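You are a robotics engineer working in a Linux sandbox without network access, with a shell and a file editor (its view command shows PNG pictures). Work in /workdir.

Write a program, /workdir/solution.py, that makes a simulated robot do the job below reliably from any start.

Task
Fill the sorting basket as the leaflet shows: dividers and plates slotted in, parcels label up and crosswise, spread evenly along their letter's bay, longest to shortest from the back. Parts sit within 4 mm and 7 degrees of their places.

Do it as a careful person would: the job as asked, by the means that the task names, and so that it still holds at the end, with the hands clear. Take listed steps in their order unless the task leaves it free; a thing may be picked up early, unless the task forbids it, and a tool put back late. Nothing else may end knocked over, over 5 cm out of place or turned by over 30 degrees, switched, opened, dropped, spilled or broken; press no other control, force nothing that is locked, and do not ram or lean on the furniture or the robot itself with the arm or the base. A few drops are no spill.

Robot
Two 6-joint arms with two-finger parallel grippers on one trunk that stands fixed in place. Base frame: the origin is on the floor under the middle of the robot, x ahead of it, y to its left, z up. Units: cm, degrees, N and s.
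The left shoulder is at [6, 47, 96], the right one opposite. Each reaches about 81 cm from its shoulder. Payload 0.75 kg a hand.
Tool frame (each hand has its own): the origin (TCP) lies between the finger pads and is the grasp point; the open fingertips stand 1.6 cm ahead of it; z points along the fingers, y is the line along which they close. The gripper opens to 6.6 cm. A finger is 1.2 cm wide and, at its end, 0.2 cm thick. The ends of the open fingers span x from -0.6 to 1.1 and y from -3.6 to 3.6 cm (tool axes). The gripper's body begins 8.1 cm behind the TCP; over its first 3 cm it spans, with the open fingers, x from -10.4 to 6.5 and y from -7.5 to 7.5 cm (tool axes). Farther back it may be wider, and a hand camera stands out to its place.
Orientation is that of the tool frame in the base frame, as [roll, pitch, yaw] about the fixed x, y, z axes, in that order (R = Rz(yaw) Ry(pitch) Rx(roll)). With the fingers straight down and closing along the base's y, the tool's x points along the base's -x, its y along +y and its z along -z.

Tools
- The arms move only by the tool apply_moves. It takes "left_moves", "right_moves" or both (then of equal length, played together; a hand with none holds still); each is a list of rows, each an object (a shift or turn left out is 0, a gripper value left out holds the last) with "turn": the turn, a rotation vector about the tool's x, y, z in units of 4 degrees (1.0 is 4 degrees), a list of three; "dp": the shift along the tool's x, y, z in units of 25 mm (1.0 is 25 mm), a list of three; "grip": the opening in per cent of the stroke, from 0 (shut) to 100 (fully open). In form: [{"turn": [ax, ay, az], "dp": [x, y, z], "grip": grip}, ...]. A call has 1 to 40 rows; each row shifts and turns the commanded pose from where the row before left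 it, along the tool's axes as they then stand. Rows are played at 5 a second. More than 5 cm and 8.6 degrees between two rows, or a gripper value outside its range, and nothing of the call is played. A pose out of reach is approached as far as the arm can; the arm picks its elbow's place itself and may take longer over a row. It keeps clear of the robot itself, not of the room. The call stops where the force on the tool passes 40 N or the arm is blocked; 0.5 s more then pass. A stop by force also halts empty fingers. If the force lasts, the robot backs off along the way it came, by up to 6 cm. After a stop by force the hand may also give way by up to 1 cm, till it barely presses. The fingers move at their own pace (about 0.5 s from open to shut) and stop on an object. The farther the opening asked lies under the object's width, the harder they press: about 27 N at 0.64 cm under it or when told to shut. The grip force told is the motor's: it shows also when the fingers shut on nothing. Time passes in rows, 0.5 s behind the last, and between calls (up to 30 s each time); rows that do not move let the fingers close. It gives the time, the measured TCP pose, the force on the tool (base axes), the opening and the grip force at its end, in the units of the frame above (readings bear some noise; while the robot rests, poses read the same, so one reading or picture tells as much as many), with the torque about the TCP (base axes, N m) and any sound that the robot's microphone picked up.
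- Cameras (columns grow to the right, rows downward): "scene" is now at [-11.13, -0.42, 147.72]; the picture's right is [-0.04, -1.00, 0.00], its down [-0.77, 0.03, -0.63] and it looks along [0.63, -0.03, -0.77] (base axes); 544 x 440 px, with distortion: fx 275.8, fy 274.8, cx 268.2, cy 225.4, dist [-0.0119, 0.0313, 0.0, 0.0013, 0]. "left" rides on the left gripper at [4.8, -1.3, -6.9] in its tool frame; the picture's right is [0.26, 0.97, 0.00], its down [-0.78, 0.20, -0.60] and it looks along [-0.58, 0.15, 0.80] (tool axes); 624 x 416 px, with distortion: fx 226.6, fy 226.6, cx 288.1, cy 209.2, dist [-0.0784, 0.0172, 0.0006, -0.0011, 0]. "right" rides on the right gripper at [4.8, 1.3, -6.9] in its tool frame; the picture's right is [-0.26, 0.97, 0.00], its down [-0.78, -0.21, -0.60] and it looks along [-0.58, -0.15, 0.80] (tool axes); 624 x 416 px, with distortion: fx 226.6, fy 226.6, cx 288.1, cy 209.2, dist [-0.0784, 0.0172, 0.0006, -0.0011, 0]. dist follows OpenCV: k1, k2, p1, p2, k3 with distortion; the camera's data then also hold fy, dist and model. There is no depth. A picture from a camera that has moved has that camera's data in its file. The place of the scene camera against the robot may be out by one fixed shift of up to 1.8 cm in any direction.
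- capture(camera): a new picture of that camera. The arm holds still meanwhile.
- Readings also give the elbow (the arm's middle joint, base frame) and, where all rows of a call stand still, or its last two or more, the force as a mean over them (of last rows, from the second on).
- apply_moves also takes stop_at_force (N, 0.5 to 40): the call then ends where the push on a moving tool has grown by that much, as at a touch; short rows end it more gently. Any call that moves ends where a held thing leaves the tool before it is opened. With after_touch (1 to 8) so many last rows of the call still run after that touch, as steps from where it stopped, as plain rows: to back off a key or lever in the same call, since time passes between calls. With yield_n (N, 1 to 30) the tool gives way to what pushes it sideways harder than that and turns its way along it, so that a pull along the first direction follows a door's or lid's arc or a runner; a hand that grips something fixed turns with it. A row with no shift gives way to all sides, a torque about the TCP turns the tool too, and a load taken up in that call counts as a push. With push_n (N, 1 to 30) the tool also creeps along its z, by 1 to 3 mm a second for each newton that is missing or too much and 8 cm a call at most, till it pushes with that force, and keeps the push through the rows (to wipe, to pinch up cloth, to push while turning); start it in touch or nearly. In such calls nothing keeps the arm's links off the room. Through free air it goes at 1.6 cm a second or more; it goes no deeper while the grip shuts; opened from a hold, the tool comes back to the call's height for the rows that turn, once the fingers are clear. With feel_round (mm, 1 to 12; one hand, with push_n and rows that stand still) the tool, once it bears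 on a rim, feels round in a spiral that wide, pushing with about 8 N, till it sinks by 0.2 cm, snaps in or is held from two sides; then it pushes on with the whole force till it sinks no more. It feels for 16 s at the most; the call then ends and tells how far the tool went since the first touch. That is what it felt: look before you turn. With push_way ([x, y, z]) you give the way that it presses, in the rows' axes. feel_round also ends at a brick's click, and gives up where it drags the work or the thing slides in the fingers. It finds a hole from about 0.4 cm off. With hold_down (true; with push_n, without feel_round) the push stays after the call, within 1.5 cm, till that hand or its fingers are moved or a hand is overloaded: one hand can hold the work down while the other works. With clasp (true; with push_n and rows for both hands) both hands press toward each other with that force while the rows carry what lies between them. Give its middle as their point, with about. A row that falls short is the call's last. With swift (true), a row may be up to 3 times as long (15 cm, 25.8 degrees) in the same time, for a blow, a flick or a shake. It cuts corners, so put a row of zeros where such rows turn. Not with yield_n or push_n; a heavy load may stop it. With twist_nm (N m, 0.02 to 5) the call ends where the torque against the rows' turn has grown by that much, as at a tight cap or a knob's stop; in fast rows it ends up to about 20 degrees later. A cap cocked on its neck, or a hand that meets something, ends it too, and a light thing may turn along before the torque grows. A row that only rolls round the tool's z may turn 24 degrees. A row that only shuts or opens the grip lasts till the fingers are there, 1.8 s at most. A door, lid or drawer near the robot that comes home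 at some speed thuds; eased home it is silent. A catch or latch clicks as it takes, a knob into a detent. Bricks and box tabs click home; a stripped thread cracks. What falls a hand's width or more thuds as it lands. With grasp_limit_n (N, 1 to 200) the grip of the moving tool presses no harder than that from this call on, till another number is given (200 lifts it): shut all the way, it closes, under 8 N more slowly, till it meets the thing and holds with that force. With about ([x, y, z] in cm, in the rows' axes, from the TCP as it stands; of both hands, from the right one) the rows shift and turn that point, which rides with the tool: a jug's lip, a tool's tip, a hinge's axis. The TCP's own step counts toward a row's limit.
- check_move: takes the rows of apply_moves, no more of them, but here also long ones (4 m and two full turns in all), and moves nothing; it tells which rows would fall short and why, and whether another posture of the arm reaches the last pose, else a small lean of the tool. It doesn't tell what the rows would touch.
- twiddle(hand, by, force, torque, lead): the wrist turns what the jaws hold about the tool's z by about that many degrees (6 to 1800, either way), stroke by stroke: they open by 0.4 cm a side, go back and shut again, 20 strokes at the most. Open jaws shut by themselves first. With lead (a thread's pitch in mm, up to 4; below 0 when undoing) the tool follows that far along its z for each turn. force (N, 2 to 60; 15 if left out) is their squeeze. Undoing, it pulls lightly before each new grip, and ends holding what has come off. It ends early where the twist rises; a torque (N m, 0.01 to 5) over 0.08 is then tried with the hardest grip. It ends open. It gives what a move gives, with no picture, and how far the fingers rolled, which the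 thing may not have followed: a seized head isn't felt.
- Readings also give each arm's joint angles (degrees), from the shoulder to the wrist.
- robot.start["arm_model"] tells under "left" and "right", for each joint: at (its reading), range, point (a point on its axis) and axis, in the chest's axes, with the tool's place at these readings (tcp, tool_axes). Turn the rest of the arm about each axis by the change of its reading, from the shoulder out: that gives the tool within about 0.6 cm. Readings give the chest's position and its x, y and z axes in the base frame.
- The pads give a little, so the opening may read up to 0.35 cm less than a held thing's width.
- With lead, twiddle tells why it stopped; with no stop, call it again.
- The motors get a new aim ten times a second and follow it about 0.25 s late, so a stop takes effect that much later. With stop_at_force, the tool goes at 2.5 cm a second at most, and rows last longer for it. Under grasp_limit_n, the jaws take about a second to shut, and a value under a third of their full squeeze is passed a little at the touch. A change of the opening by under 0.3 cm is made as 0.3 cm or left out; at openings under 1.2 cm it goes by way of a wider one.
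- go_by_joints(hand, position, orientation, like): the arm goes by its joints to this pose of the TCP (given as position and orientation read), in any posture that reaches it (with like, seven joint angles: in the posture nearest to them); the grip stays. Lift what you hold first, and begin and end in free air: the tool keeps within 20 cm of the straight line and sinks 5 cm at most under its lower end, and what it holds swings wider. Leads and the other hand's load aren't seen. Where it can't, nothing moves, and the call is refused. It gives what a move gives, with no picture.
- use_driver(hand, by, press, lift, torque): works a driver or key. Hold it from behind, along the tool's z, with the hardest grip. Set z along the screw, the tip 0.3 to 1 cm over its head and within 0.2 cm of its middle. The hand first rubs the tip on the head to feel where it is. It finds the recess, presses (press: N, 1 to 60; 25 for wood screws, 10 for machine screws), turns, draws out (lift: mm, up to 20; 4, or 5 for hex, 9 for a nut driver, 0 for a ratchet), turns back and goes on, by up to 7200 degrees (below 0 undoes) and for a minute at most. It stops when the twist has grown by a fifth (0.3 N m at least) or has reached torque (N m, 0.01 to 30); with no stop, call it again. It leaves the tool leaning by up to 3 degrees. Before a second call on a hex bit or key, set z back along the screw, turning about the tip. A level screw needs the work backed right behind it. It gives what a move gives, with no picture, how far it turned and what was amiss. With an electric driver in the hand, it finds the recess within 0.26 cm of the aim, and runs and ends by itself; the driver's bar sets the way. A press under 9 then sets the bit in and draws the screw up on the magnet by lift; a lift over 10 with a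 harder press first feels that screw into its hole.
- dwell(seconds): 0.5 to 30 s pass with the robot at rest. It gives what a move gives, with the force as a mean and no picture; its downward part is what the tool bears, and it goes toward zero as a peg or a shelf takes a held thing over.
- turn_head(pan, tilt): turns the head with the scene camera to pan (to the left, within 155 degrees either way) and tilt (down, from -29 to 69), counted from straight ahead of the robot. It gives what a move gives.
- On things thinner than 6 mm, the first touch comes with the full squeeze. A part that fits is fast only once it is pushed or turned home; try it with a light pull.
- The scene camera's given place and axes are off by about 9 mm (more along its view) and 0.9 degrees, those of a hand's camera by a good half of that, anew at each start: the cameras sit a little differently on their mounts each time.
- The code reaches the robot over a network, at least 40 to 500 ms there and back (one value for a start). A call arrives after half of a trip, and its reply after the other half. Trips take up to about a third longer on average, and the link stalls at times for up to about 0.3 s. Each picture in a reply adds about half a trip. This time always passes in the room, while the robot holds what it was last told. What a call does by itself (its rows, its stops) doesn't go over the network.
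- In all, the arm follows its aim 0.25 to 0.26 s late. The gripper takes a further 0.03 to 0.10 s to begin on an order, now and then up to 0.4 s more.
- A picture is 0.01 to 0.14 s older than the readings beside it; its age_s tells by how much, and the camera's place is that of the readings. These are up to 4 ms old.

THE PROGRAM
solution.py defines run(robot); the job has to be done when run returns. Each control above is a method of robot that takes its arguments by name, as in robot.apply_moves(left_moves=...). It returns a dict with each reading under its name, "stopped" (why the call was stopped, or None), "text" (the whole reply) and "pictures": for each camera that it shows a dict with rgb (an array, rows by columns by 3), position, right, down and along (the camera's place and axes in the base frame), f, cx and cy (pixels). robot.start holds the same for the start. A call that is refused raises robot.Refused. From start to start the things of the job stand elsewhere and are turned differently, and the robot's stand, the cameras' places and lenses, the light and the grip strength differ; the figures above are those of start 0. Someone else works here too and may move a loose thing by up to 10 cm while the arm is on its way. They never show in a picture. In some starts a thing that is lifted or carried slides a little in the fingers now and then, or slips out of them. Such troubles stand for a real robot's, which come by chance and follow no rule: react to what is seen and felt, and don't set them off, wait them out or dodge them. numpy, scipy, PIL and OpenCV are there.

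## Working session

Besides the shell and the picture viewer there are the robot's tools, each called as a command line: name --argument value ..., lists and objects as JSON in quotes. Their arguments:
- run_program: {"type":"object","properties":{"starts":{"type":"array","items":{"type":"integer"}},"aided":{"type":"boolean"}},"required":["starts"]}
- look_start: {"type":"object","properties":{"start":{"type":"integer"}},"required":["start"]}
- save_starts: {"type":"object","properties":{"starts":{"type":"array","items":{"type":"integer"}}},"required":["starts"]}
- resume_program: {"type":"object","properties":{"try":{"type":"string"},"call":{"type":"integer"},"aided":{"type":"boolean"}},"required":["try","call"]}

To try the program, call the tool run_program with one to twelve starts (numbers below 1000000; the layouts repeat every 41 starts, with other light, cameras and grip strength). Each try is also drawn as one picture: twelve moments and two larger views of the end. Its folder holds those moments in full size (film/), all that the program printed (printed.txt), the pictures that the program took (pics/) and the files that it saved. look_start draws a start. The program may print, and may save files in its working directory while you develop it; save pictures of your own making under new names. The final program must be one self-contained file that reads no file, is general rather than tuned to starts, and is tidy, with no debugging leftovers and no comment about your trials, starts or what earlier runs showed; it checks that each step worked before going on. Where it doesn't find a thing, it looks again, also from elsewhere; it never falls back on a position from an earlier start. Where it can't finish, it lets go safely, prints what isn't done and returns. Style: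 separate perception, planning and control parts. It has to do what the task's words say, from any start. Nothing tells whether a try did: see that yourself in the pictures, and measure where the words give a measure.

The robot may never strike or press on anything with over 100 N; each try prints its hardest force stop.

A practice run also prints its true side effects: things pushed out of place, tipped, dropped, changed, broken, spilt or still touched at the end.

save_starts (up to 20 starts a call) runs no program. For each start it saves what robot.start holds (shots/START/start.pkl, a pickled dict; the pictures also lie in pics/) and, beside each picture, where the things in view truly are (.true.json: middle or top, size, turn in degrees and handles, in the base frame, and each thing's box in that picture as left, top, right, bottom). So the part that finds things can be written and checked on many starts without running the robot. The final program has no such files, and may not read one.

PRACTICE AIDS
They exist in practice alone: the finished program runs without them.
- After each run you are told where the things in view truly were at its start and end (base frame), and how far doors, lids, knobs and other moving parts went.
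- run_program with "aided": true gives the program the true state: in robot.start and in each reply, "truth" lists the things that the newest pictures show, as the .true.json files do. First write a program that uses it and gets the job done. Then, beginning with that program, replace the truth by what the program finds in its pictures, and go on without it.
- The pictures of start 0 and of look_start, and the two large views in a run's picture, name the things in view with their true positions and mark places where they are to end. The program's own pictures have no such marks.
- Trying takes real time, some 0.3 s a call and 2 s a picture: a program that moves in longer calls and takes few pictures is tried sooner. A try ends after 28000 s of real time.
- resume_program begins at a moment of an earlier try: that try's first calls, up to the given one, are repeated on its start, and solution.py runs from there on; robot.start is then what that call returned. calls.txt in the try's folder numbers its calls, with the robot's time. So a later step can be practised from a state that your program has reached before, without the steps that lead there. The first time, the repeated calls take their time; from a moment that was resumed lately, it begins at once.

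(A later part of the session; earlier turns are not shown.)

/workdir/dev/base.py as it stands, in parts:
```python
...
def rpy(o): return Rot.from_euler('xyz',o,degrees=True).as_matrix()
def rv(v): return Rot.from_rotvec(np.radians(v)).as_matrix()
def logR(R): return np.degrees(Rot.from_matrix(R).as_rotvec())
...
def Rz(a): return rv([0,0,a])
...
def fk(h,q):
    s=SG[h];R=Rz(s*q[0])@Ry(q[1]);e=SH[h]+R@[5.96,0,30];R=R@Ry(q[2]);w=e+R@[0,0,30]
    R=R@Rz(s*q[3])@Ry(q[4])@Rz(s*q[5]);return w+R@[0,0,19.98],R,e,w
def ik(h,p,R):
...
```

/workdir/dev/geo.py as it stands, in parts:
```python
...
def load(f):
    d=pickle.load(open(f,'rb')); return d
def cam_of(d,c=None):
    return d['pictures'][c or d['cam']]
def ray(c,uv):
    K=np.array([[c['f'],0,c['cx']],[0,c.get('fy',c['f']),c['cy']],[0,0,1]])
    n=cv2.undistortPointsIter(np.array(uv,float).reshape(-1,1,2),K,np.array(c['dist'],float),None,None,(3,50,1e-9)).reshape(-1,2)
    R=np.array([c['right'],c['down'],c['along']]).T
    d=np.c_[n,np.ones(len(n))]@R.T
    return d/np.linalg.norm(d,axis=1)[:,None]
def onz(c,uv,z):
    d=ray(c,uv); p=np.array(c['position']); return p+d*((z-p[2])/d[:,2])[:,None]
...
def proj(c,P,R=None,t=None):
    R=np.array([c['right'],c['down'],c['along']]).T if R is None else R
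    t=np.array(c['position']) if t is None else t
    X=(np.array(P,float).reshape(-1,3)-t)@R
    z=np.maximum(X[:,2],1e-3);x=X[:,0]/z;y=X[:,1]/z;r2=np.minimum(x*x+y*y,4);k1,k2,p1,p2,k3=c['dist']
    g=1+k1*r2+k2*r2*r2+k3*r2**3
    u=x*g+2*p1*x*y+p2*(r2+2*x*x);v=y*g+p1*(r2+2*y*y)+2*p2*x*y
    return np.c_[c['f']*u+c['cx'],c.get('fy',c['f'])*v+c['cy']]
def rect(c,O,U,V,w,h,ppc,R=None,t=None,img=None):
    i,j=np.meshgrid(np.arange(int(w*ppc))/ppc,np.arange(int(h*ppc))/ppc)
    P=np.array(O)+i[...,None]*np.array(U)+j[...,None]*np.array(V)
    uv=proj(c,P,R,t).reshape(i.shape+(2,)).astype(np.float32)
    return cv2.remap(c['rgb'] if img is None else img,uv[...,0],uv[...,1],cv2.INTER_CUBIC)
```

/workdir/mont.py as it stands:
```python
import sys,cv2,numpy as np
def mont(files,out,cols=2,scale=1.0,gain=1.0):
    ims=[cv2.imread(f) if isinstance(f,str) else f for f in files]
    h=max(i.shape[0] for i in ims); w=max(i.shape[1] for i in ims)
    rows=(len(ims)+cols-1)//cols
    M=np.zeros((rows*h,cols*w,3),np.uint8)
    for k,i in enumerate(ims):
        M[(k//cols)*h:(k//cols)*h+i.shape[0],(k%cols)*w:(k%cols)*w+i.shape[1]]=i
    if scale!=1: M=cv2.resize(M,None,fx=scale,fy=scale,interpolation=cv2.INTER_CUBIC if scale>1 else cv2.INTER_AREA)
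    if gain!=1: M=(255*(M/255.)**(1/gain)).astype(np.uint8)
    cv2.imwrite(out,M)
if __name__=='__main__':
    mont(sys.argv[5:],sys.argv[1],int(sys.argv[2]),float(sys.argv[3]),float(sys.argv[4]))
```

View /workdir/tmp/m.png

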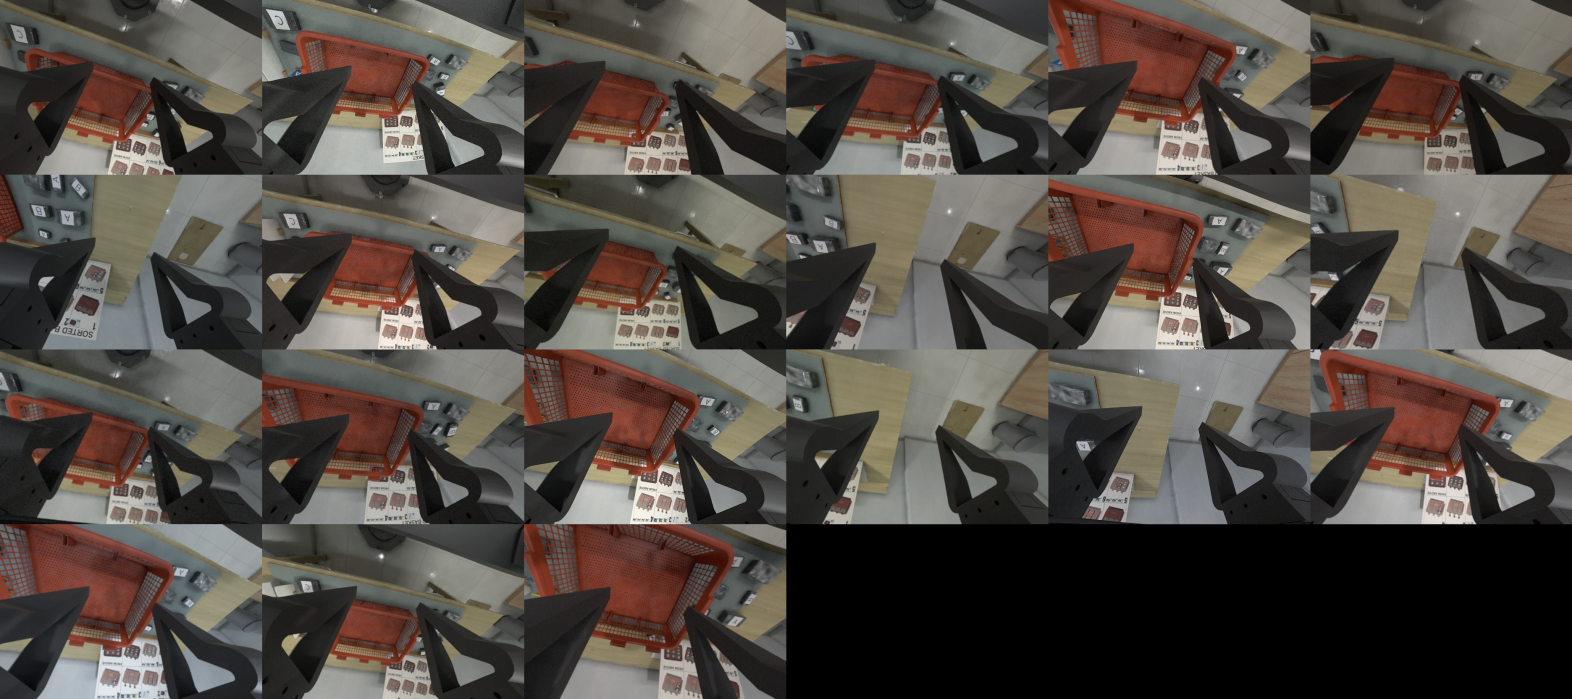

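```bash
cd /workdir
cat > dev/lat0.py <<'E'
import sys; sys.path.insert(0,'dev')
from geo import *
from base import *
from scipy import ndimage as ndi
from scipy.spatial import cKDTree
def holes(rgb):
    r=rgb[...,0].astype(np.float32)
    a=cv2.GaussianBlur(r,(0,0),0.9);b=cv2.GaussianBlur(r,(0,0),2.5)
    d=(b-a)/(b+5)
    red=cv2.GaussianBlur(rgb.astype(np.float32),(0,0),3); red=(red[...,0]>1.4*red[...,1])
    m=(d==ndi.maximum_filter(d,3))&(d>0.03)&red
    m[:2]=m[-2:]=False;m[:,:2]=m[:,-2:]=False
    y,x=np.nonzero(m)
    dxx=d[y,x+1]+d[y,x-1]-2*d[y,x];dyy=d[y+1,x]+d[y-1,x]-2*d[y,x];dxy=(d[y+1,x+1]+d[y-1,x-1]-d[y+1,x-1]-d[y-1,x+1])/4
    gx=(d[y,x+1]-d[y,x-1])/2;gy=(d[y+1,x]-d[y-1,x])/2;det=dxx*dyy-dxy**2
    k=det>0.12*(dxx+dyy)**2
    return np.c_[x-(dyy*gx-dxy*gy)/det,y-(dxx*gy-dxy*gx)/det][k],d[y,x][k]
if __name__=='__main__':
    c=cam_of(load('runs/005_start31/b07.pkl'))
    uv,s=holes(c['rgb']); P=onz(c,uv,76.1)[:,:2]-[40,1]
    k=(abs(P[:,0])<15)&(abs(P[:,1])<17); uv=uv[k];P=P[k]
    K=np.array([[c['f'],0,c['cx']],[0,c['f'],c['cy']],[0,0,1]])
    n=cv2.undistortPoints(uv.reshape(-1,1,2),K,c['dist']).reshape(-1,2)
    i0=np.argmin(np.linalg.norm(P-[-1,9],axis=1))
    # grow lattice: row index a (x), half column index b (y)
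    G=np.array([(a,b) for a in range(-30,31) for b in range(-70,71) if (a+b)%2==0],float)
    pred=P[i0]+G*[.83,.42]; T=cKDTree(P); d,j=T.query(pred); m=(d<.25)&(np.linalg.norm(pred-P[i0],axis=1)<2)
    for r in (3,5,8,12,20,40,40):
        H,_=cv2.findHomography(G[m],P[j[m]],0); pred=cv2.perspectiveTransform(G[None],H)[0]
        d,j=T.query(pred); m=(d<.15)&(np.linalg.norm(G*[.83,.42],axis=1)<r)
    print(m.sum(),d[m].mean())
    g=G[m].astype(int)
    for a in range(g[:,0].max(),g[:,0].min()-1,-1):
        s=set(g[g[:,0]==a,1]); print('%3d '%a+''.join('o' if b in s else ' ' for b in range(20,-66,-1)))
    ok_,r,t=cv2.solvePnP(np.c_[G[m]*[.83,.42],np.zeros(m.sum())],uv[j[m]],K,c['dist'])
    for ry in (.40,.41,.415,.42,.425,.43):
        O=np.c_[G[m]*[.83,ry],np.zeros(m.sum())]
        ok_,r,t=cv2.solvePnP(O,uv[j[m]],K,c['dist']); e=cv2.projectPoints(O,r,t,K,c['dist'])[0][:,0]-uv[j[m]]; print(ry,np.sqrt((e**2).mean()))
E
python3 dev/lat0.py
```

```text
880 0.014668417732937665
 18                                           o o o o o o o o o o o o o o o o o o o o     
 17                                      o o o o o o o o o o o o o o o o o o o o o o      
 16                                   o o o o o o o o o o o o o o o o o o o o o o o o     
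 15                              o o o o o o o o o o o o o o o o o o o o o o o o o o      
 14                           o o o o o o o o o o o o o o o o o o o o o o o o o o o o     
 13                      o o o o o o o o o o o o o o o o o o o o o o o o o o o o o o      
 12                   o o o o o o o o o o o o o o o o o o o o o o o o o o o o o o o o     
 11              o o o o o o o o o o o o o o o o o o o o o o o o o o o o o o o o o o      
 10         o o o o o o o o o o o o o o o o o o o o o o o o o o o o o o o o o o o o o     
  9      o o o o o o o o o o o o o o o o o o o o o o o o o o o o o o o o o o o o o o      
  8     o o o o o o o o o o o o o o o o o o o o o o o o o o o o o o o o o o o o o o o     
  7      o o o o o o o o o o o o                           o o o o o o o o o o o o o     o
  6     o o o o o o o o o o o o                             o o o o o o o o o o o o o     
  5      o o o o o o o o o o o o                           o o o o o o o o o o o o o      
  4     o o o o o o o o o o o o                             o o o o o o o o o o o o o     
  3      o o o o o o o o o o o o                           o o o o o o o o o o o o o      
  2     o o o o o o o o o o o o                             o o o o o o o o o o o o o     
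  1      o o o o o o o o o o o o o o o o o o o o o o o o o o o o o o o o o o o o o o      
  0     o o o o o o o o o o o o o o o o o o o o o o o o o o o o o o o o o o o o o   o     
 -1      o o o o o o o o o o o o o o o o o o o o o o o o o o o o o o o o o                
 -2     o o o o o o o o o o o o o o o o o o o o o o o o o o o o o o o o o o               
 -3      o o o o o o o o o o o o o o o o o o o o o o o o o o o o o o o o o                
 -4     o o o o o o o o o o o o o o o o o o o o o o o o o o o o o o o o o o               
 -5      o o o o     o o o o o o o o o o o o o o o o o o o o o o o o o o o o              
 -6     o o o o     o o o o o o o o o o o o o o o o o o o o o o o o o o o o o             
 -7      o o         o o o o o o o o o o o o o o o o o o o o o o o o o o o   o            
 -8                   o o o o o o o o o o o o o o o o o o o o o   o o o o o o o o         
 -9                  o o o o o o o o o o o o o o o o o o o   o o o o o     o o o o o      
-10                   o o o o o o o o o o o o o o o o o o o o o o o o o o o o   o o o     
-11                                                                                       
-12                                                                                     o 
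-13                                                                    o                  
-14                               o                           o                           
-15                                                                                  o    
0.4 1.200755933354944
0.41 0.39907557692238543
0.415 0.11972956400119093
0.42 0.42697658891109086
0.425 0.8063271431061328
0.43 1.1854416868356983
```

```bash
cd /workdir; cat > dev/lat1.py <<'E'
import sys; sys.path.insert(0,'dev')
from lat0 import *
import glob
PITCH=0.83
def inmask(a,b):  # a: row index -10..18, b: half col 16..-60
    return (a>=-10)&(a<=18)&(b<=16)&(b>=-60)&~((a>=2)&(a<=7)&(b<=-8)&(b>=-34))
def fit(c,B,z=76.1):
    uv,s=holes(c['rgb']); P=onz(c,uv,z)[:,:2]-B
    k=(abs(P[:,0])<14)&(abs(P[:,1])<18); uv=uv[k];P=P[k];s=s[k]
    T=cKDTree(P); d,_=T.query(P,7); good=(d[:,1]>.65)&(d[:,6]<1.15)
    if good.sum()<3: return None
    sc=np.array([len(x) for x in cKDTree(P[good]).query_ball_point(P[good],2.5)]); i0=np.nonzero(good)[0][np.argmax(sc)]
    G=np.array([(a,b) for a in range(-30,31) for b in range(-80,81) if (a+b)%2==0],float);S=G*[PITCH,PITCH/2];rr=np.linalg.norm(S,axis=1)
    pred=P[i0]+S; d,j=T.query(pred); m=(d<.3)&(rr<1.7)
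    A=np.linalg.lstsq(np.c_[G[m],np.ones(m.sum())],P[j[m]],rcond=None)[0];pred=np.c_[G,np.ones(len(G))]@A; d,j=T.query(pred); m=(d<.2)&(rr<3)
    for r in (4.5,7,10,14,20,40,40):
        H,_=cv2.findHomography(G[m],P[j[m]],0); pred=cv2.perspectiveTransform(G[None],H)[0]
        d,j=T.query(pred); m=(d<.12)&(rr<r)
    g=G[m].astype(int);u=uv[j[m]]
    a0=int(round(P[i0,0]/PITCH+4.5));b0=int(round(P[i0,1]/PITCH*2-21))
    res=sorted([(inmask(g[:,0]+a,g[:,1]+b).sum()-.01*np.hypot(a-a0,(b-b0)/2),a,b) for a in range(a0-5,a0+6) for b in range(b0-10,b0+11) if (a+b)%2==0])[::-1]
    g=g+res[0][1:];k=inmask(g[:,0],g[:,1])
    O=np.c_[(g[k]-[4.5,-21])*[PITCH,PITCH/2],np.zeros(k.sum())]
    K=np.array([[c['f'],0,c['cx']],[0,c['f'],c['cy']],[0,0,1]])
    _,r,t=cv2.solvePnP(O,u[k],K,c['dist']); e=cv2.projectPoints(O,r,t,K,c['dist'])[0][:,0]-u[k]
    R=cv2.Rodrigues(r)[0].T
    return R,-R@t[:,0],len(g),res[0][0],res[1][0],np.sqrt((e**2).mean())
if __name__=='__main__':
    out={}
    for f in sorted(glob.glob('runs/005_start31/b*.pkl')):
        d=load(f);c=cam_of(d);r=fit(c,np.array([40,1.]))
        if r is None: print(f,'none');continue
        R0=np.array([c['right'],c['down'],c['along']]).T
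        dR=logR(r[0]@R0.T);dp=r[1]+[40,1,76.1]-c['position']
        print(f[-7:-4],d['cam'][0],'n %d %.1f %.1f rms %.2f'%r[2:],'dp',dp,'dR',dR,'cam dp',R0.T@dp,'q',np.delete(d[d['cam']+'_joint angles'],2))
        out[f]=r
    pickle.dump(out,open('tmp/poses31.pkl','wb'))
E
python3 dev/lat1.py
```

```text
b00 l n 811 807.0 782.0 rms 0.12 dp [-1.11  0.17  0.94] dR [-2.27  2.17 -0.33] cam dp [ 0.31 -0.14 -1.42] q [48.  24.5 57.6  0.  89.4 48.1]
b01 l n 917 910.0 880.0 rms 0.13 dp [-1.25 -0.42  0.84] dR [-1.93  2.31 -0.26] cam dp [-0.28 -0.46 -1.47] q [56.  31.4 50.8  0.  84.2 55.9]
b02 l n 691 687.0 672.0 rms 0.12 dp [-1.33 -0.5   0.66] dR [-2.41  2.15 -0.56] cam dp [-1.17 -0.16 -1.04] q [53.7 37.6 40.1 -0.2 88.4  8.7]
b04 l n 820 817.0 799.0 rms 0.11 dp [-1.38  0.14 -0.04] dR [-2.79  2.38 -0.4 ] cam dp [-1.19  0.68  0.23] q [ 46.6  38.7  43.7  -0.1  83.5 -93.5]
b06 l n 823 819.0 802.0 rms 0.12 dp [-1.31  0.84 -0.38] dR [-2.95  2.39  0.15] cam dp [-1.34  0.57  0.65] q [  40.7   37.    54.4   -0.1   81.1 -129.2]
b07 l n 868 863.0 840.0 rms 0.11 dp [-1.77  0.61 -0.54] dR [-2.73  2.79  0.44] cam dp [-1.33  0.83  1.16] q [  47.8   36.8   60.2   -0.1   79.3 -122.3]
b08 l n 865 859.0 844.0 rms 0.15 dp [-1.93  0.07 -0.42] dR [-2.84  2.44  0.58] cam dp [-1.85 -0.7   0.02] q [ 49.4  37.3  60.4  -0.1  83.3 -40.8]
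b09 l n 641 639.0 617.0 rms 0.13 dp [-1.02 -0.19 -0.19] dR [-2.53  2.06  0.81] cam dp [-0.44 -0.82 -0.48] q [46.7 37.2 64.7 -0.1 70.3 16.4]
b10 l n 450 448.0 437.0 rms 0.10 dp [-0.46 -0.04  0.02] dR [-2.48  1.79  0.68] cam dp [ 0.06 -0.3  -0.34] q [43.5 38.  60.7  0.2 67.9 42.8]
b11 l n 125 125.0 125.0 rms 0.11 dp [-1.56  0.38  0.25] dR [-2.77  2.06  0.25] cam dp [ 0.69 -0.72 -1.28] q [36.6 39.7 51.7  0.2 74.8 36.6]
b12 l n 181 181.0 181.0 rms 0.17 dp [-1.73 -0.4   0.36] dR [-2.31  1.42 -0.29] cam dp [-0.14 -0.91 -1.57] q [44.3 56.2 23.3  0.1 77.  44.1]
b13 l n 575 569.0 563.0 rms 0.10 dp [-0.93  0.54 -0.1 ] dR [-2.18  2.37  0.64] cam dp [1.04 0.2  0.21] q [ 47.9  37.7  62.    0.   77.4 108. ]
b14 l n 522 517.0 511.0 rms 0.10 dp [-1.34  0.94  0.37] dR [-2.23  2.47  0.07] cam dp [1.04 1.26 0.36] q [ 46.7  26.   64.3   0.   86.4 136.3]
b15 l n 798 795.0 772.0 rms 0.11 dp [-1.18  0.61  0.69] dR [-2.62  2.09  0.08] cam dp [ 0.85 -0.31 -1.19] q [42.5 18.3 71.9  0.  86.7 42.6]
b16 r n 818 813.0 789.0 rms 0.11 dp [-0.62 -0.86  1.9 ] dR [0.95 2.08 1.4 ] cam dp [-0.71  1.02 -1.79] q [49.8 29.2 49.8  0.  92.2 49.6]
b17 r n 909 901.0 873.0 rms 0.12 dp [-0.72 -0.46  1.81] dR [0.73 2.09 1.44] cam dp [-0.19  0.81 -1.83] q [57.  36.9 41.2  0.1 88.  56.6]
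b18 r n 717 712.0 696.0 rms 0.11 dp [-0.95  0.05  1.75] dR [0.75 1.87 1.7 ] cam dp [ 0.69  0.75 -1.71] q [54.8 46.9 23.9 -0.1 95.8  9.7]
b20 r n 807 805.0 783.0 rms 0.11 dp [-1.85 -0.51  0.89] dR [1.12 1.74 1.34] cam dp [ 1.58  1.29 -0.56] q [ 47.9  46.   33.8  -0.2  87.8 -91.9]
b22 r n 846 845.0 827.0 rms 0.11 dp [-1.93 -1.34  0.68] dR [1.43 1.69 0.99] cam dp [ 1.92  1.51 -0.11] q [  42.3   40.2   48.9    0.    83.2 -127.6]
b23 r n 826 818.0 798.9 rms 0.11 dp [-2.33 -1.12  0.59] dR [1.31 1.9  0.77] cam dp [1.93 1.77 0.37] q [  49.4   40.3   53.8   -0.1   81.8 -120.9]
b24 r n 951 948.0 931.0 rms 0.13 dp [-1.69 -0.16  0.72] dR [1.14 2.24 0.8 ] cam dp [ 1.59 -0.06 -0.92] q [ 50.9  41.4  53.2  -0.1  86.4 -39. ]
b25 r n 592 586.0 568.0 rms 0.10 dp [-0.56 -0.39  0.84] dR [1.13 2.06 0.51] cam dp [-0.16  0.11 -1.06] q [48.  40.9 59.2  0.1 72.5 17.5]
b26 r n 446 444.0 434.0 rms 0.08 dp [ 0.01 -0.83  1.08] dR [1.15 1.98 0.69] cam dp [-0.58  0.99 -0.74] q [45.  42.  53.7  0.1 71.2 44.3]
b27 r n 138 137.9 137.9 rms 0.14 dp [-2.37  1.75  1.22] dR [1.31 1.52 0.89] cam dp [ 1.33 -1.23 -2.62] q [38.3 42.7 47.6  0.1 76.2 38.2]
b29 r n 554 547.0 542.0 rms 0.11 dp [-0.68 -1.74  0.75] dR [1.37 2.28 0.67] cam dp [-1.09  1.68  0.21] q [ 49.4  41.6  55.3   0.   80.4 108.9]
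b30 r n 521 516.0 510.0 rms 0.09 dp [-1.28 -2.23  1.27] dR [1.6  2.16 1.06] cam dp [-0.64  2.78  0.31] q [ 48.3  30.2  57.5  -0.1  89.  137.9]
b31 r n 718 715.0 693.0 rms 0.10 dp [-0.68 -1.32  1.62] dR [1.4  2.13 0.99] cam dp [-1.38  0.79 -1.52] q [44.2 21.6 67.2  0.  88.2 44.2]
```

```bash
cd /workdir; cat > dev/crop.py <<'E'
import sys; sys.path.insert(0,'dev'); sys.path.insert(0,'.')
from geo import *
from mont import mont
def crop(c,R,t,P,size=50,zoom=5,segs=(),label='',gain=1.5):
    uv=proj(c,P,R,t)[0]; x0,y0=int(uv[0])-size,int(uv[1])-size
    M=np.array([[zoom,0,-x0*zoom],[0,zoom,-y0*zoom]],float)
    im=cv2.warpAffine(c['rgb'][:,:,::-1],M,(2*size*zoom,2*size*zoom),flags=cv2.INTER_CUBIC)
    im=(255*(im/255.)**(1/gain)).astype(np.uint8)
    for s in segs:
        s=np.array(s,float); q=(proj(c,s,R,t)-[x0,y0])*zoom
        cv2.polylines(im,[np.round(q*16).astype(np.int32)],False,(0,255,0),1,cv2.LINE_AA,4)
    cv2.putText(im,f'{label} o=({x0},{y0})',(3,14),0,.5,(255,255,0),1)
    return im
def views(posefile):
    return {f.split('/')[-1][:-4]:(cam_of(load(f)),r[0],r[1]) for f,r in load(posefile).items()}
def tri2(obs):
    A=np.zeros((3,3));b=np.zeros(3)
    for (c,R,t),uv in obs:
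        cc=dict(c,right=R[:,0],down=R[:,1],along=R[:,2]);d=ray(cc,uv)[0];M=np.eye(3)-np.outer(d,d);A+=M;b+=M@t
    X=np.linalg.solve(A,b)
    return X,[float(np.round(np.linalg.norm(proj(c,X,R,t)[0]-uv),1)) for (c,R,t),uv in obs]
E
python3 - <<'E'
import sys; sys.path.insert(0,'dev')
from crop import *
V=views('tmp/poses31.pkl')
ims=[crop(*V[k],[15.7,0,12.3],label=k) for k in('b06','b04','b22','b20')]+[crop(*V[k],[13,5.7,4],label=k) for k in('b06','b10','b22','b08')]
mont(ims,'tmp/m.png',4,1)
E
```

```text
(no output)
```

View /workdir/tmp/m.png

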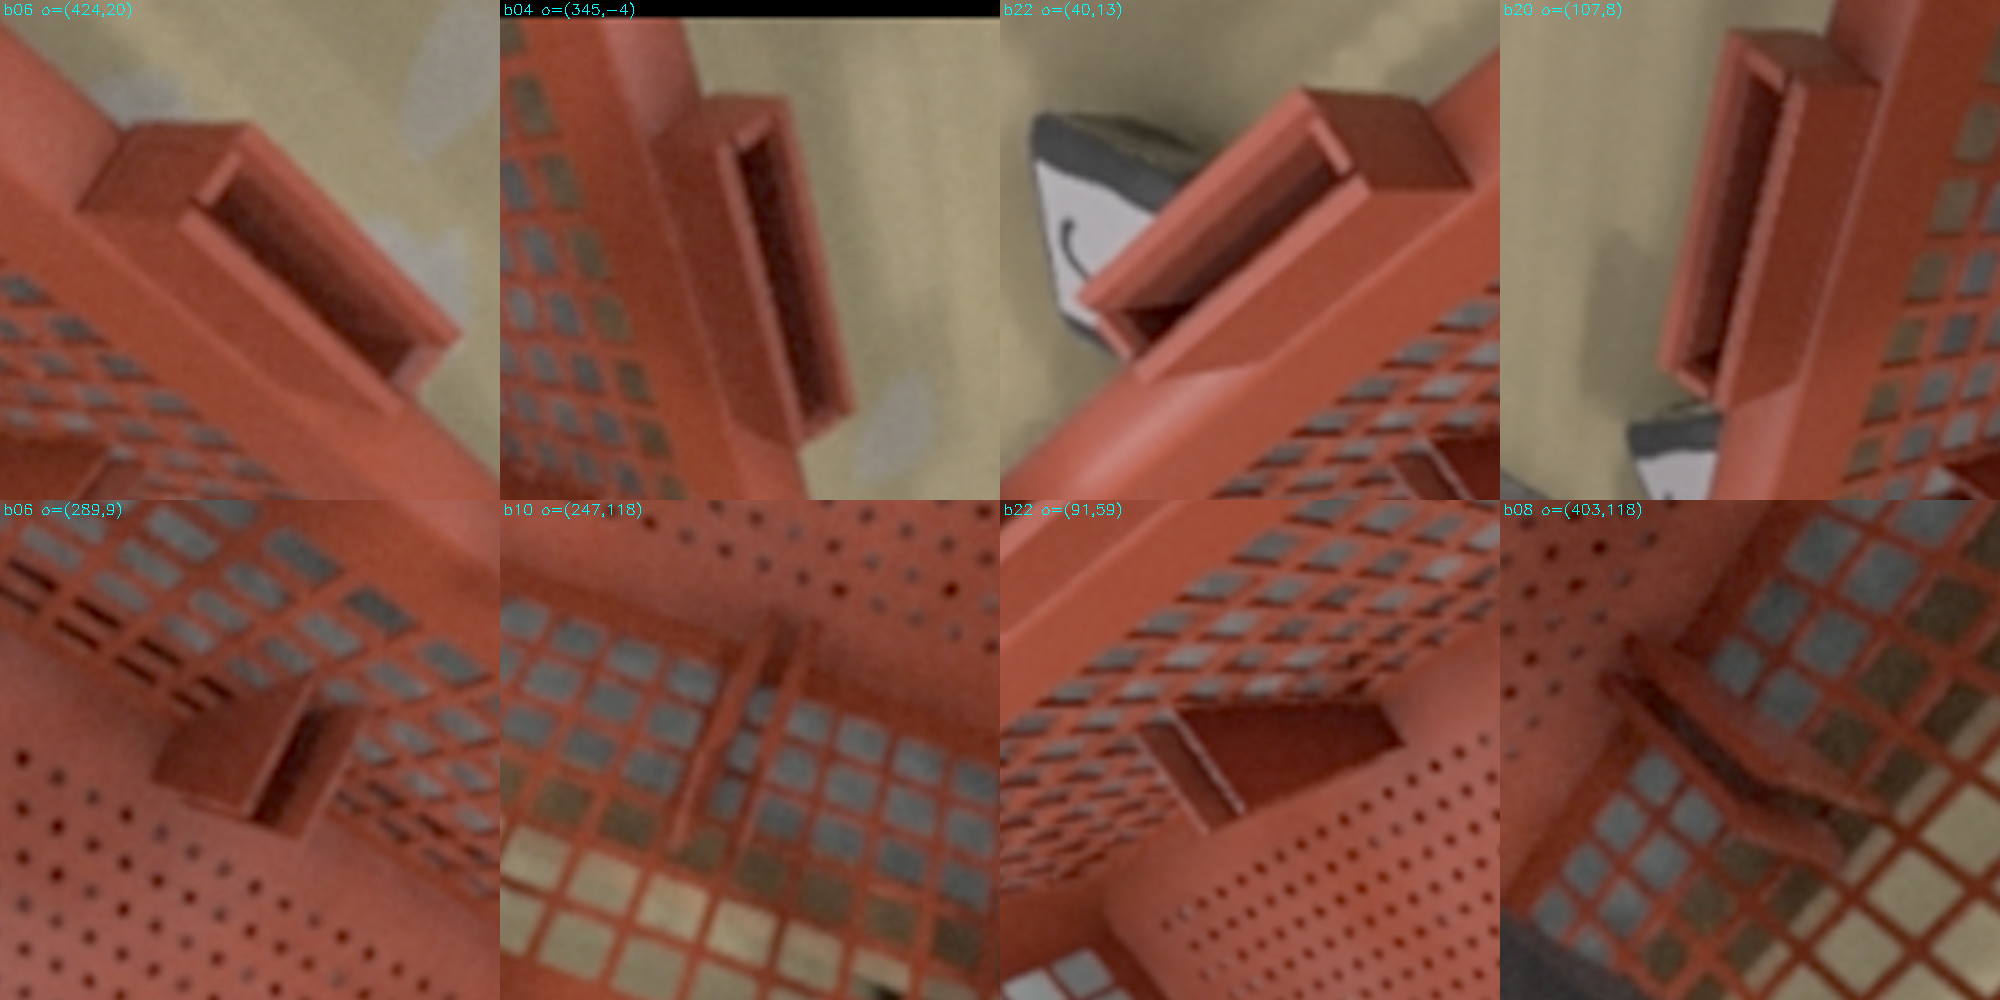

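```bash
cd /workdir; python3 - <<'E'
import sys; sys.path.insert(0,'dev')
from crop import *
np.set_printoptions(precision=2,suppress=True)
V=views('tmp/poses31.pkl')
O={'b06':(424,20,0,0),'b04':(345,-4,500,0),'b22':(40,13,1000,0),'b20':(107,8,1500,0)}
def T(d,O): return tri2([(V[k],np.array([(p[0]-O[k][2])/5+O[k][0],(p[1]-O[k][3])/5+O[k][1]])) for k,p in d.items()])
print('BL',T({'b06':(247,124),'b04':(787,98),'b22':(1077,295),'b20':(1659,368)},O))
print('FL',T({'b06':(181,227),'b04':(718,148),'b22':(1140,380),'b20':(1720,412)},O))
print('BR',T({'b06':(462,335),'b04':(855,412),'b22':(1300,88),'b20':(1730,31)},O))
print('FR',T({'b06':(395,412),'b04':(800,447),'b22':(1368,192),'b20':(1805,85)},O))
print('baseFL',T({'b06':(80,210),'b04':(655,143),'b22':(1262,362),'b20':(1797,380)},O))
print('inner FL',T({'b06':(205,205),'b04':(737,150)},O), 'inner BL',T({'b06':(240,165),'b04':(770,115)},O))
O={'b06':(289,9,0,500),'b10':(247,118,500,500),'b22':(91,59,1000,500),'b08':(403,118,1500,500)}
print('rib+ top',T({'b06':(245,818),'b22':(1208,833),'b08':(1790,795)},O),T({'b06':(245,818),'b22':(1208,833)},O))
print('rib- top',T({'b06':(300,838),'b22':(1245,810),'b08':(1735,832)},O))
print('rib+ wall',T({'b06':(310,680),'b22':(1135,728),'b08':(1893,818)},O))
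print('rib- wall',T({'b06':(368,705),'b22':(1172,708),'b08':(1840,868)},O))
print('rib- foot',T({'b22':(1405,745),'b08':(1603,683)},O),'rib+ foot',T({'b06':(152,778),'b08':(1628,635)},O))
# median orthophotos on horizontal planes
ims=[]
for z in (0,10.5):
    S=np.array([rect(c,[19,22,z],[0,-1,0],[-1,0,0],44,36,20,R,t).astype(float) for k,(c,R,t) in V.items() if k not in('b11','b12','b27')])
    red=(S[...,0]>1.35*S[...,1]+5); dark=(S.max(-1)<45)|((S.max(-1)-S.min(-1)<14)&(S.max(-1)<70))
    f=red.sum(0)/np.maximum((~dark|red).sum(0),1)
    ims.append(cv2.cvtColor((255*f**3).astype(np.uint8),cv2.COLOR_GRAY2BGR))
mont(ims,'tmp/m.png',2,1)
E
```

```text
BL (array([16.18,  2.07, 13.2 ]), [0.2, 0.8, 0.6, 0.6])
FL (array([15.07,  2.07, 13.27]), [0.6, 0.8, 0.2, 0.2])
BR (array([16.18, -2.9 , 13.21]), [0.5, 0.4, 0.3, 0.8])
FR (array([15.12, -2.88, 13.19]), [0.7, 1.0, 1.4, 1.0])
baseFL (array([15.09,  1.99, 11.38]), [0.9, 1.4, 1.2, 1.0])
inner FL (array([15.39,  1.88, 13.19]), [0.1, 0.1]) inner BL (array([15.71,  2.17, 13.61]), [0.2, 0.1])
rib+ top (array([11.92,  6.  ,  6.35]), [1.6, 0.6, 1.5]) (array([11.89,  6.05,  6.21]), [0.5, 0.4])
rib- top (array([11.97,  4.96,  6.06]), [0.8, 0.4, 0.6])
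rib+ wall (array([14.13,  6.07,  6.16]), [2.1, 0.9, 1.1])
rib- wall (array([14.15,  4.97,  6.09]), [0.6, 0.2, 0.6])
rib- foot (array([12.01,  4.98,  0.09]), [0.8, 0.9]) rib+ foot (array([12.05,  6.06, -0.03]), [0.1, 0.1])
```

View /workdir/tmp/m.png

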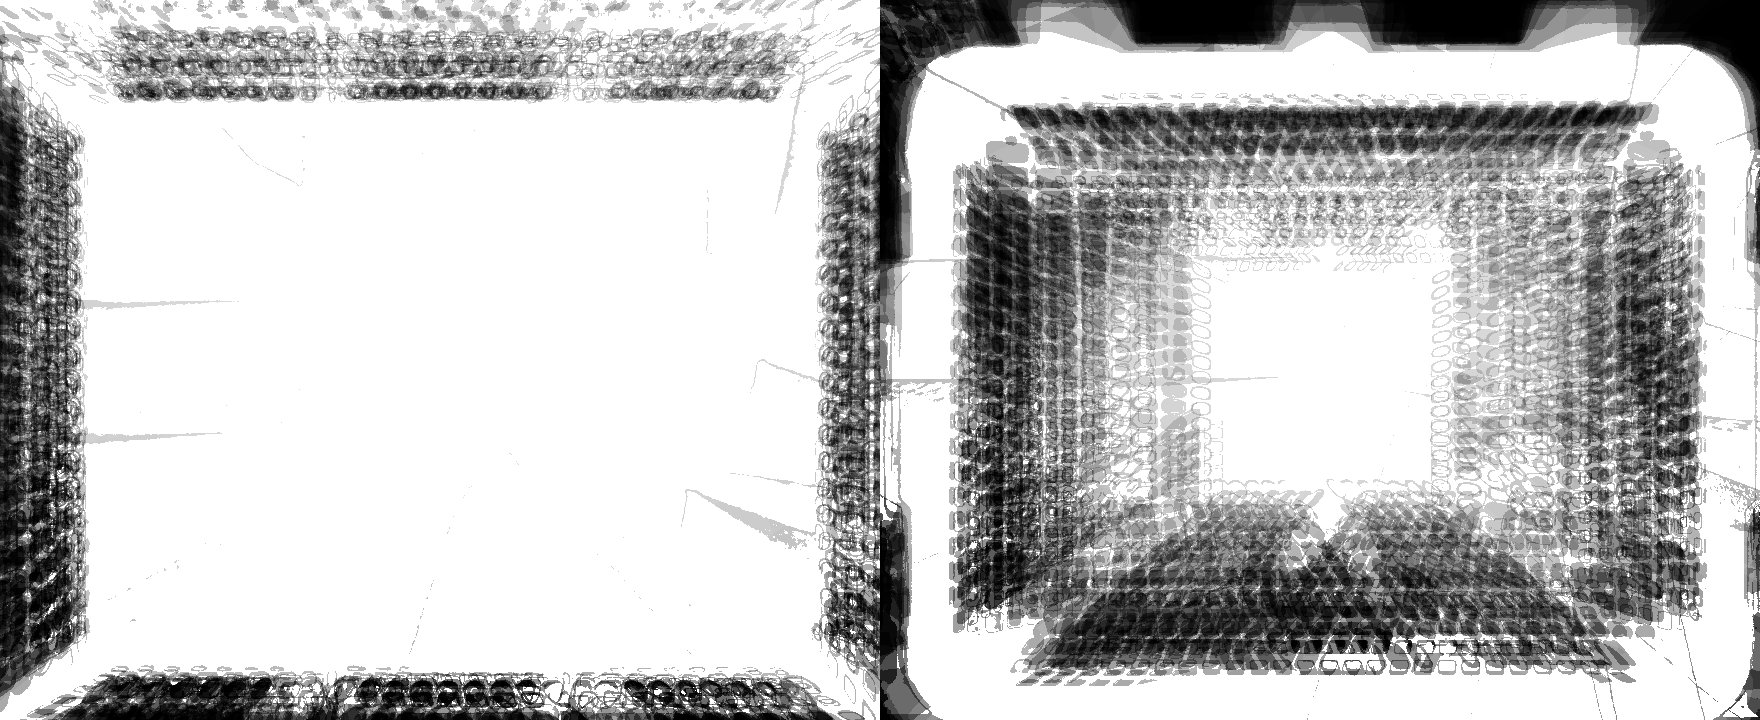

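```bash
cd /workdir; sed -i 's/^PITCH=0.83/PITCH=0.8/; s/O=np.c_\[(g\[k\]-\[4.5,-21\])/O=np.c_[(g[k]-[4,-22])/' dev/lat1.py; python3 dev/lat1.py | cut -c1-100 | awk 'NR%3==1'; python3 - <<'E'
import sys; sys.path.insert(0,'dev')
from crop import *
np.set_printoptions(precision=2,suppress=True)
V=views('tmp/poses31.pkl')
ims=[]
def carve(O,U,Vv,w,h,ppc=50):
    num=0;den=0
    for k,(c,R,t) in V.items():
        if k in('b11','b12','b27'): continue
        rgb=c['rgb'].astype(np.float32)
        red=(rgb[...,0]>1.45*rgb[...,1]+3)
        bg=(~red)&(rgb.max(-1)>50)&~((rgb.max(-1)<75)&(abs(rgb[...,0]-rgb[...,1])<15))
        m=rect(c,O,U,Vv,w,h,ppc,R,t,img=bg.astype(np.float32))
        num=num+np.clip(m,0,1)
    im=cv2.cvtColor(np.clip(255-num*70,0,255).astype(np.uint8),cv2.COLOR_GRAY2BGR)
    for i in range(w+1): cv2.line(im,(i*ppc,0),(i*ppc,h*ppc),(0,160,0),1)
    for i in range(h+1): cv2.line(im,(0,i*ppc),(w*ppc,i*ppc),(0,160,0),1)
    cv2.putText(im,str(O),(3,14),0,.5,(0,0,255),1)
    return im
ims=[carve([11,5.7,15],[1,0,0],[0,0,-1],7,16),carve([11,-5.5,15],[1,0,0],[0,0,-1],7,16),carve([-11,3,15],[-1,0,0],[0,0,-1],7,16),carve([8,15,15],[0,1,0],[0,0,-1],7,16),carve([0,-15,15],[0,-1,0],[0,0,-1],7,16)]
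mont(ims,'tmp/m.png',5,1)
E
```

```text
b00 l n 811 807.0 782.0 rms 0.12 dp [-0.47  0.28 -0.38] dR [-2.27  2.17 -0.33] cam dp [ 0.44 -0.5   
b04 l n 820 817.0 799.0 rms 0.11 dp [-1.2   0.21 -1.15] dR [-2.79  2.38 -0.4 ] cam dp [-1.35 -0.14  
b08 l n 865 859.0 844.0 rms 0.15 dp [-1.42  0.07 -1.24] dR [-2.84  2.44  0.58] cam dp [-1.35 -1.08  
b11 l n 125 125.0 125.0 rms 0.11 dp [-1.35  0.38 -0.67] dR [-2.77  2.06  0.25] cam dp [ 0.82 -1.23 -
b14 l n 522 517.0 511.0 rms 0.10 dp [-0.93  1.11 -0.78] dR [-2.23  2.47  0.07] cam dp [0.64 0.67 1.3
b17 r n 909 901.0 873.0 rms 0.12 dp [ 0.01 -0.02  0.54] dR [0.73 2.09 1.44] cam dp [ 0.1   0.36 -0.3
b22 r n 846 845.0 827.0 rms 0.11 dp [-1.88 -0.43 -0.31] dR [1.43 1.69 0.99] cam dp [1.2  1.18 0.98] 
b25 r n 592 586.0 568.0 rms 0.10 dp [-0.08  0.32  0.09] dR [1.13 2.06 0.51] cam dp [ 0.34  0.05 -0.0
b29 r n 554 547.0 542.0 rms 0.11 dp [-0.27 -1.21 -0.06] dR [1.37 2.28 0.67] cam dp [-0.58  0.87  0.6
```

View /workdir/tmp/m.png

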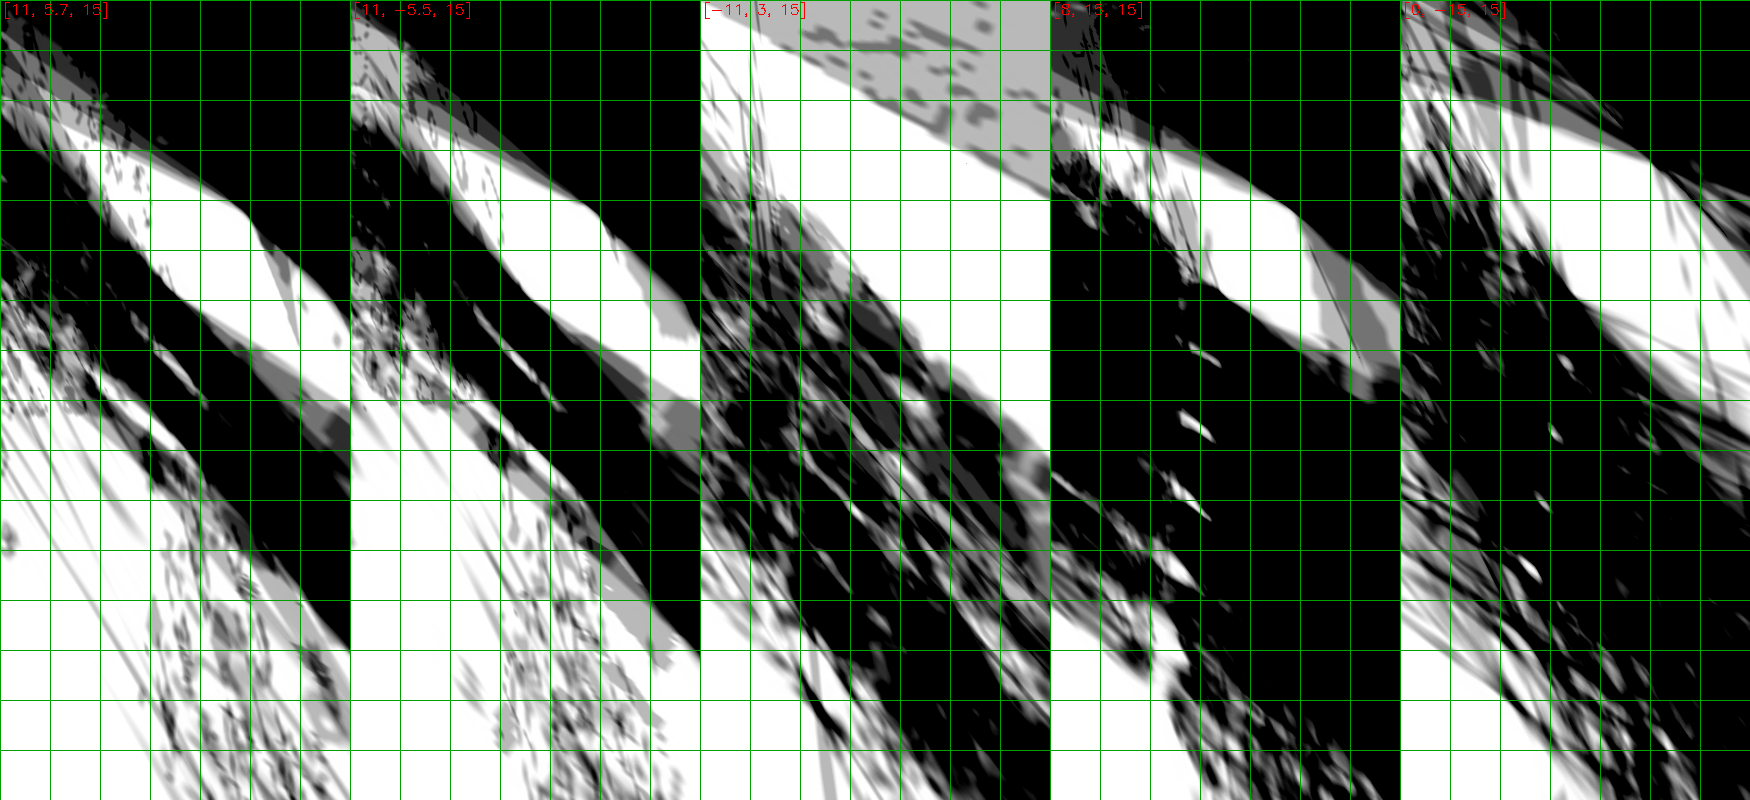

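```bash
cd /workdir
cat > dev/kfit.py <<'E'
import sys; sys.path.insert(0,'dev')
from geo import *
from base import *
from scipy.optimize import least_squares
P=load('tmp/poses31.pkl')
D={'left':[],'right':[]}
for f,r in P.items():
    if f[-7:-4] in('b11','b12','b27'): continue
    d=load(f);h=d['cam'];q=ik(h,np.array(d[h+'_position']),rpy(d[h+'_orientation']));D[h].append((q,r[0],r[1],f[-7:-4],q-np.delete(d[h+'_joint angles'],2)))
def mount(h):
    s=1 if h=='left' else -1
    c=cam_of(load('runs/005_start31/b00.pkl' if h=='left' else 'runs/005_start31/b16.pkl'));d=load('runs/005_start31/b00.pkl' if h=='left' else 'runs/005_start31/b16.pkl')
    R=rpy(d[h+'_orientation']);return R.T@(c['position']-d[h+'_position']),R.T@np.array([c['right'],c['down'],c['along']]).T
M={h:mount(h) for h in D}
print(M)
def res(x,verbose=False):
    out=[]
    for k,h in enumerate(D):
        y=x[5+12*k:17+12*k]
        for q,R,t,n,_ in D[h]:
            p,Q,_,_=fk(h,q+y[:6]);pc=p+Q@(M[h][0]+y[6:9]);Rc=Q@M[h][1]@rv(y[9:12])
            Rb=Rz(x[3]);e=np.r_[Rb@t*(1+x[4]/100)+[40,1,75.9]+x[:3]-pc,logR(Rb@R@Rc.T)]
            if verbose: print(n,e)
            out+=list(e/[.1,.1,.1,.2,.2,.2])
        out+=list(y/[2,2,2,2,2,2,1,1,1,1,1,1])
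    return np.r_[out,x[:5]/[2,.01,.1,.01,5]]
r=least_squares(res,np.zeros(29));res(r.x,True)
sd=np.sqrt(np.diag(np.linalg.inv(r.jac.T@r.jac)))
print(r.x[:5],sd[:5]);print(r.x[5:17]);print(r.x[17:]);print(sd[5:17])
E
python3 dev/kfit.py
```

```text
{'left': (array([ 4.76, -1.38, -7.01]), array([[ 0.26, -0.78, -0.58],
       [ 0.97,  0.21,  0.15],
       [ 0.  , -0.6 ,  0.8 ]])), 'right': (array([ 4.7 ,  1.13, -6.88]), array([[-0.26, -0.78, -0.58],
       [ 0.97, -0.2 , -0.15],
       [ 0.  , -0.6 ,  0.8 ]]))}
b00 [0.09 0.02 0.06 0.04 0.12 0.03]
b01 [-0.05  0.03  0.03 -0.07 -0.05  0.06]
b02 [-0.1   0.13 -0.02 -0.12 -0.04  0.09]
b04 [-0.05  0.07 -0.01 -0.09 -0.03  0.1 ]
b06 [ 0.01 -0.03 -0.03 -0.03 -0.02  0.04]
b07 [-0.   -0.01 -0.04 -0.05  0.07  0.02]
b08 [-0.02  0.   -0.04 -0.01 -0.07  0.02]
b09 [ 0.01 -0.06 -0.05  0.02  0.03 -0.08]
b10 [-0.02 -0.08 -0.03 -0.03  0.05 -0.02]
b13 [-0.04 -0.03 -0.01  0.01 -0.06 -0.02]
b14 [-0.02  0.02  0.02  0.06 -0.14 -0.02]
b15 [ 0.15  0.1   0.06  0.05  0.13 -0.25]
b16 [ 0.03  0.04  0.03 -0.11  0.01 -0.06]
b17 [ 0.01 -0.04  0.06  0.16 -0.01 -0.  ]
b18 [-0.04  0.01 -0.14 -0.03  0.04  0.01]
b20 [ 0.02  0.01 -0.05  0.08  0.05 -0.01]
b22 [ 0.01  0.05  0.04 -0.02 -0.05  0.1 ]
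b23 [-0.01 -0.01  0.05 -0.03 -0.05  0.03]
b24 [ 0.04 -0.02  0.02 -0.03  0.03  0.04]
b25 [-0.03 -0.01  0.02  0.01 -0.02  0.04]
b26 [ 0.01  0.06  0.04  0.12  0.04 -0.05]
b29 [-0.    0.01 -0.03 -0.1   0.07 -0.03]
b30 [ 0.03 -0.08  0.01  0.02  0.03  0.01]
b31 [-0.02 -0.04 -0.05 -0.05 -0.05 -0.02]
[ 1.46 -0.    0.07  0.   -2.46] [0.14 0.01 0.09 0.01 0.25]
[-1.56 -0.18  0.41  3.69 -0.39 -1.2  -0.59 -0.04  1.74 -0.36 -0.12  0.31]
[-1.27  0.46 -0.73  2.54  0.79 -1.75 -1.09  0.29  0.79  0.14  0.27 -0.4 ]
[0.12 0.27 0.51 0.06 0.45 0.9  0.04 0.07 0.26 0.06 0.54 0.72]
```

```bash
cd /workdir
python3 mont.py tmp/m.png 2 1.2 1.8 runs/005_start31/g?.png
```

```text
(no output)
```

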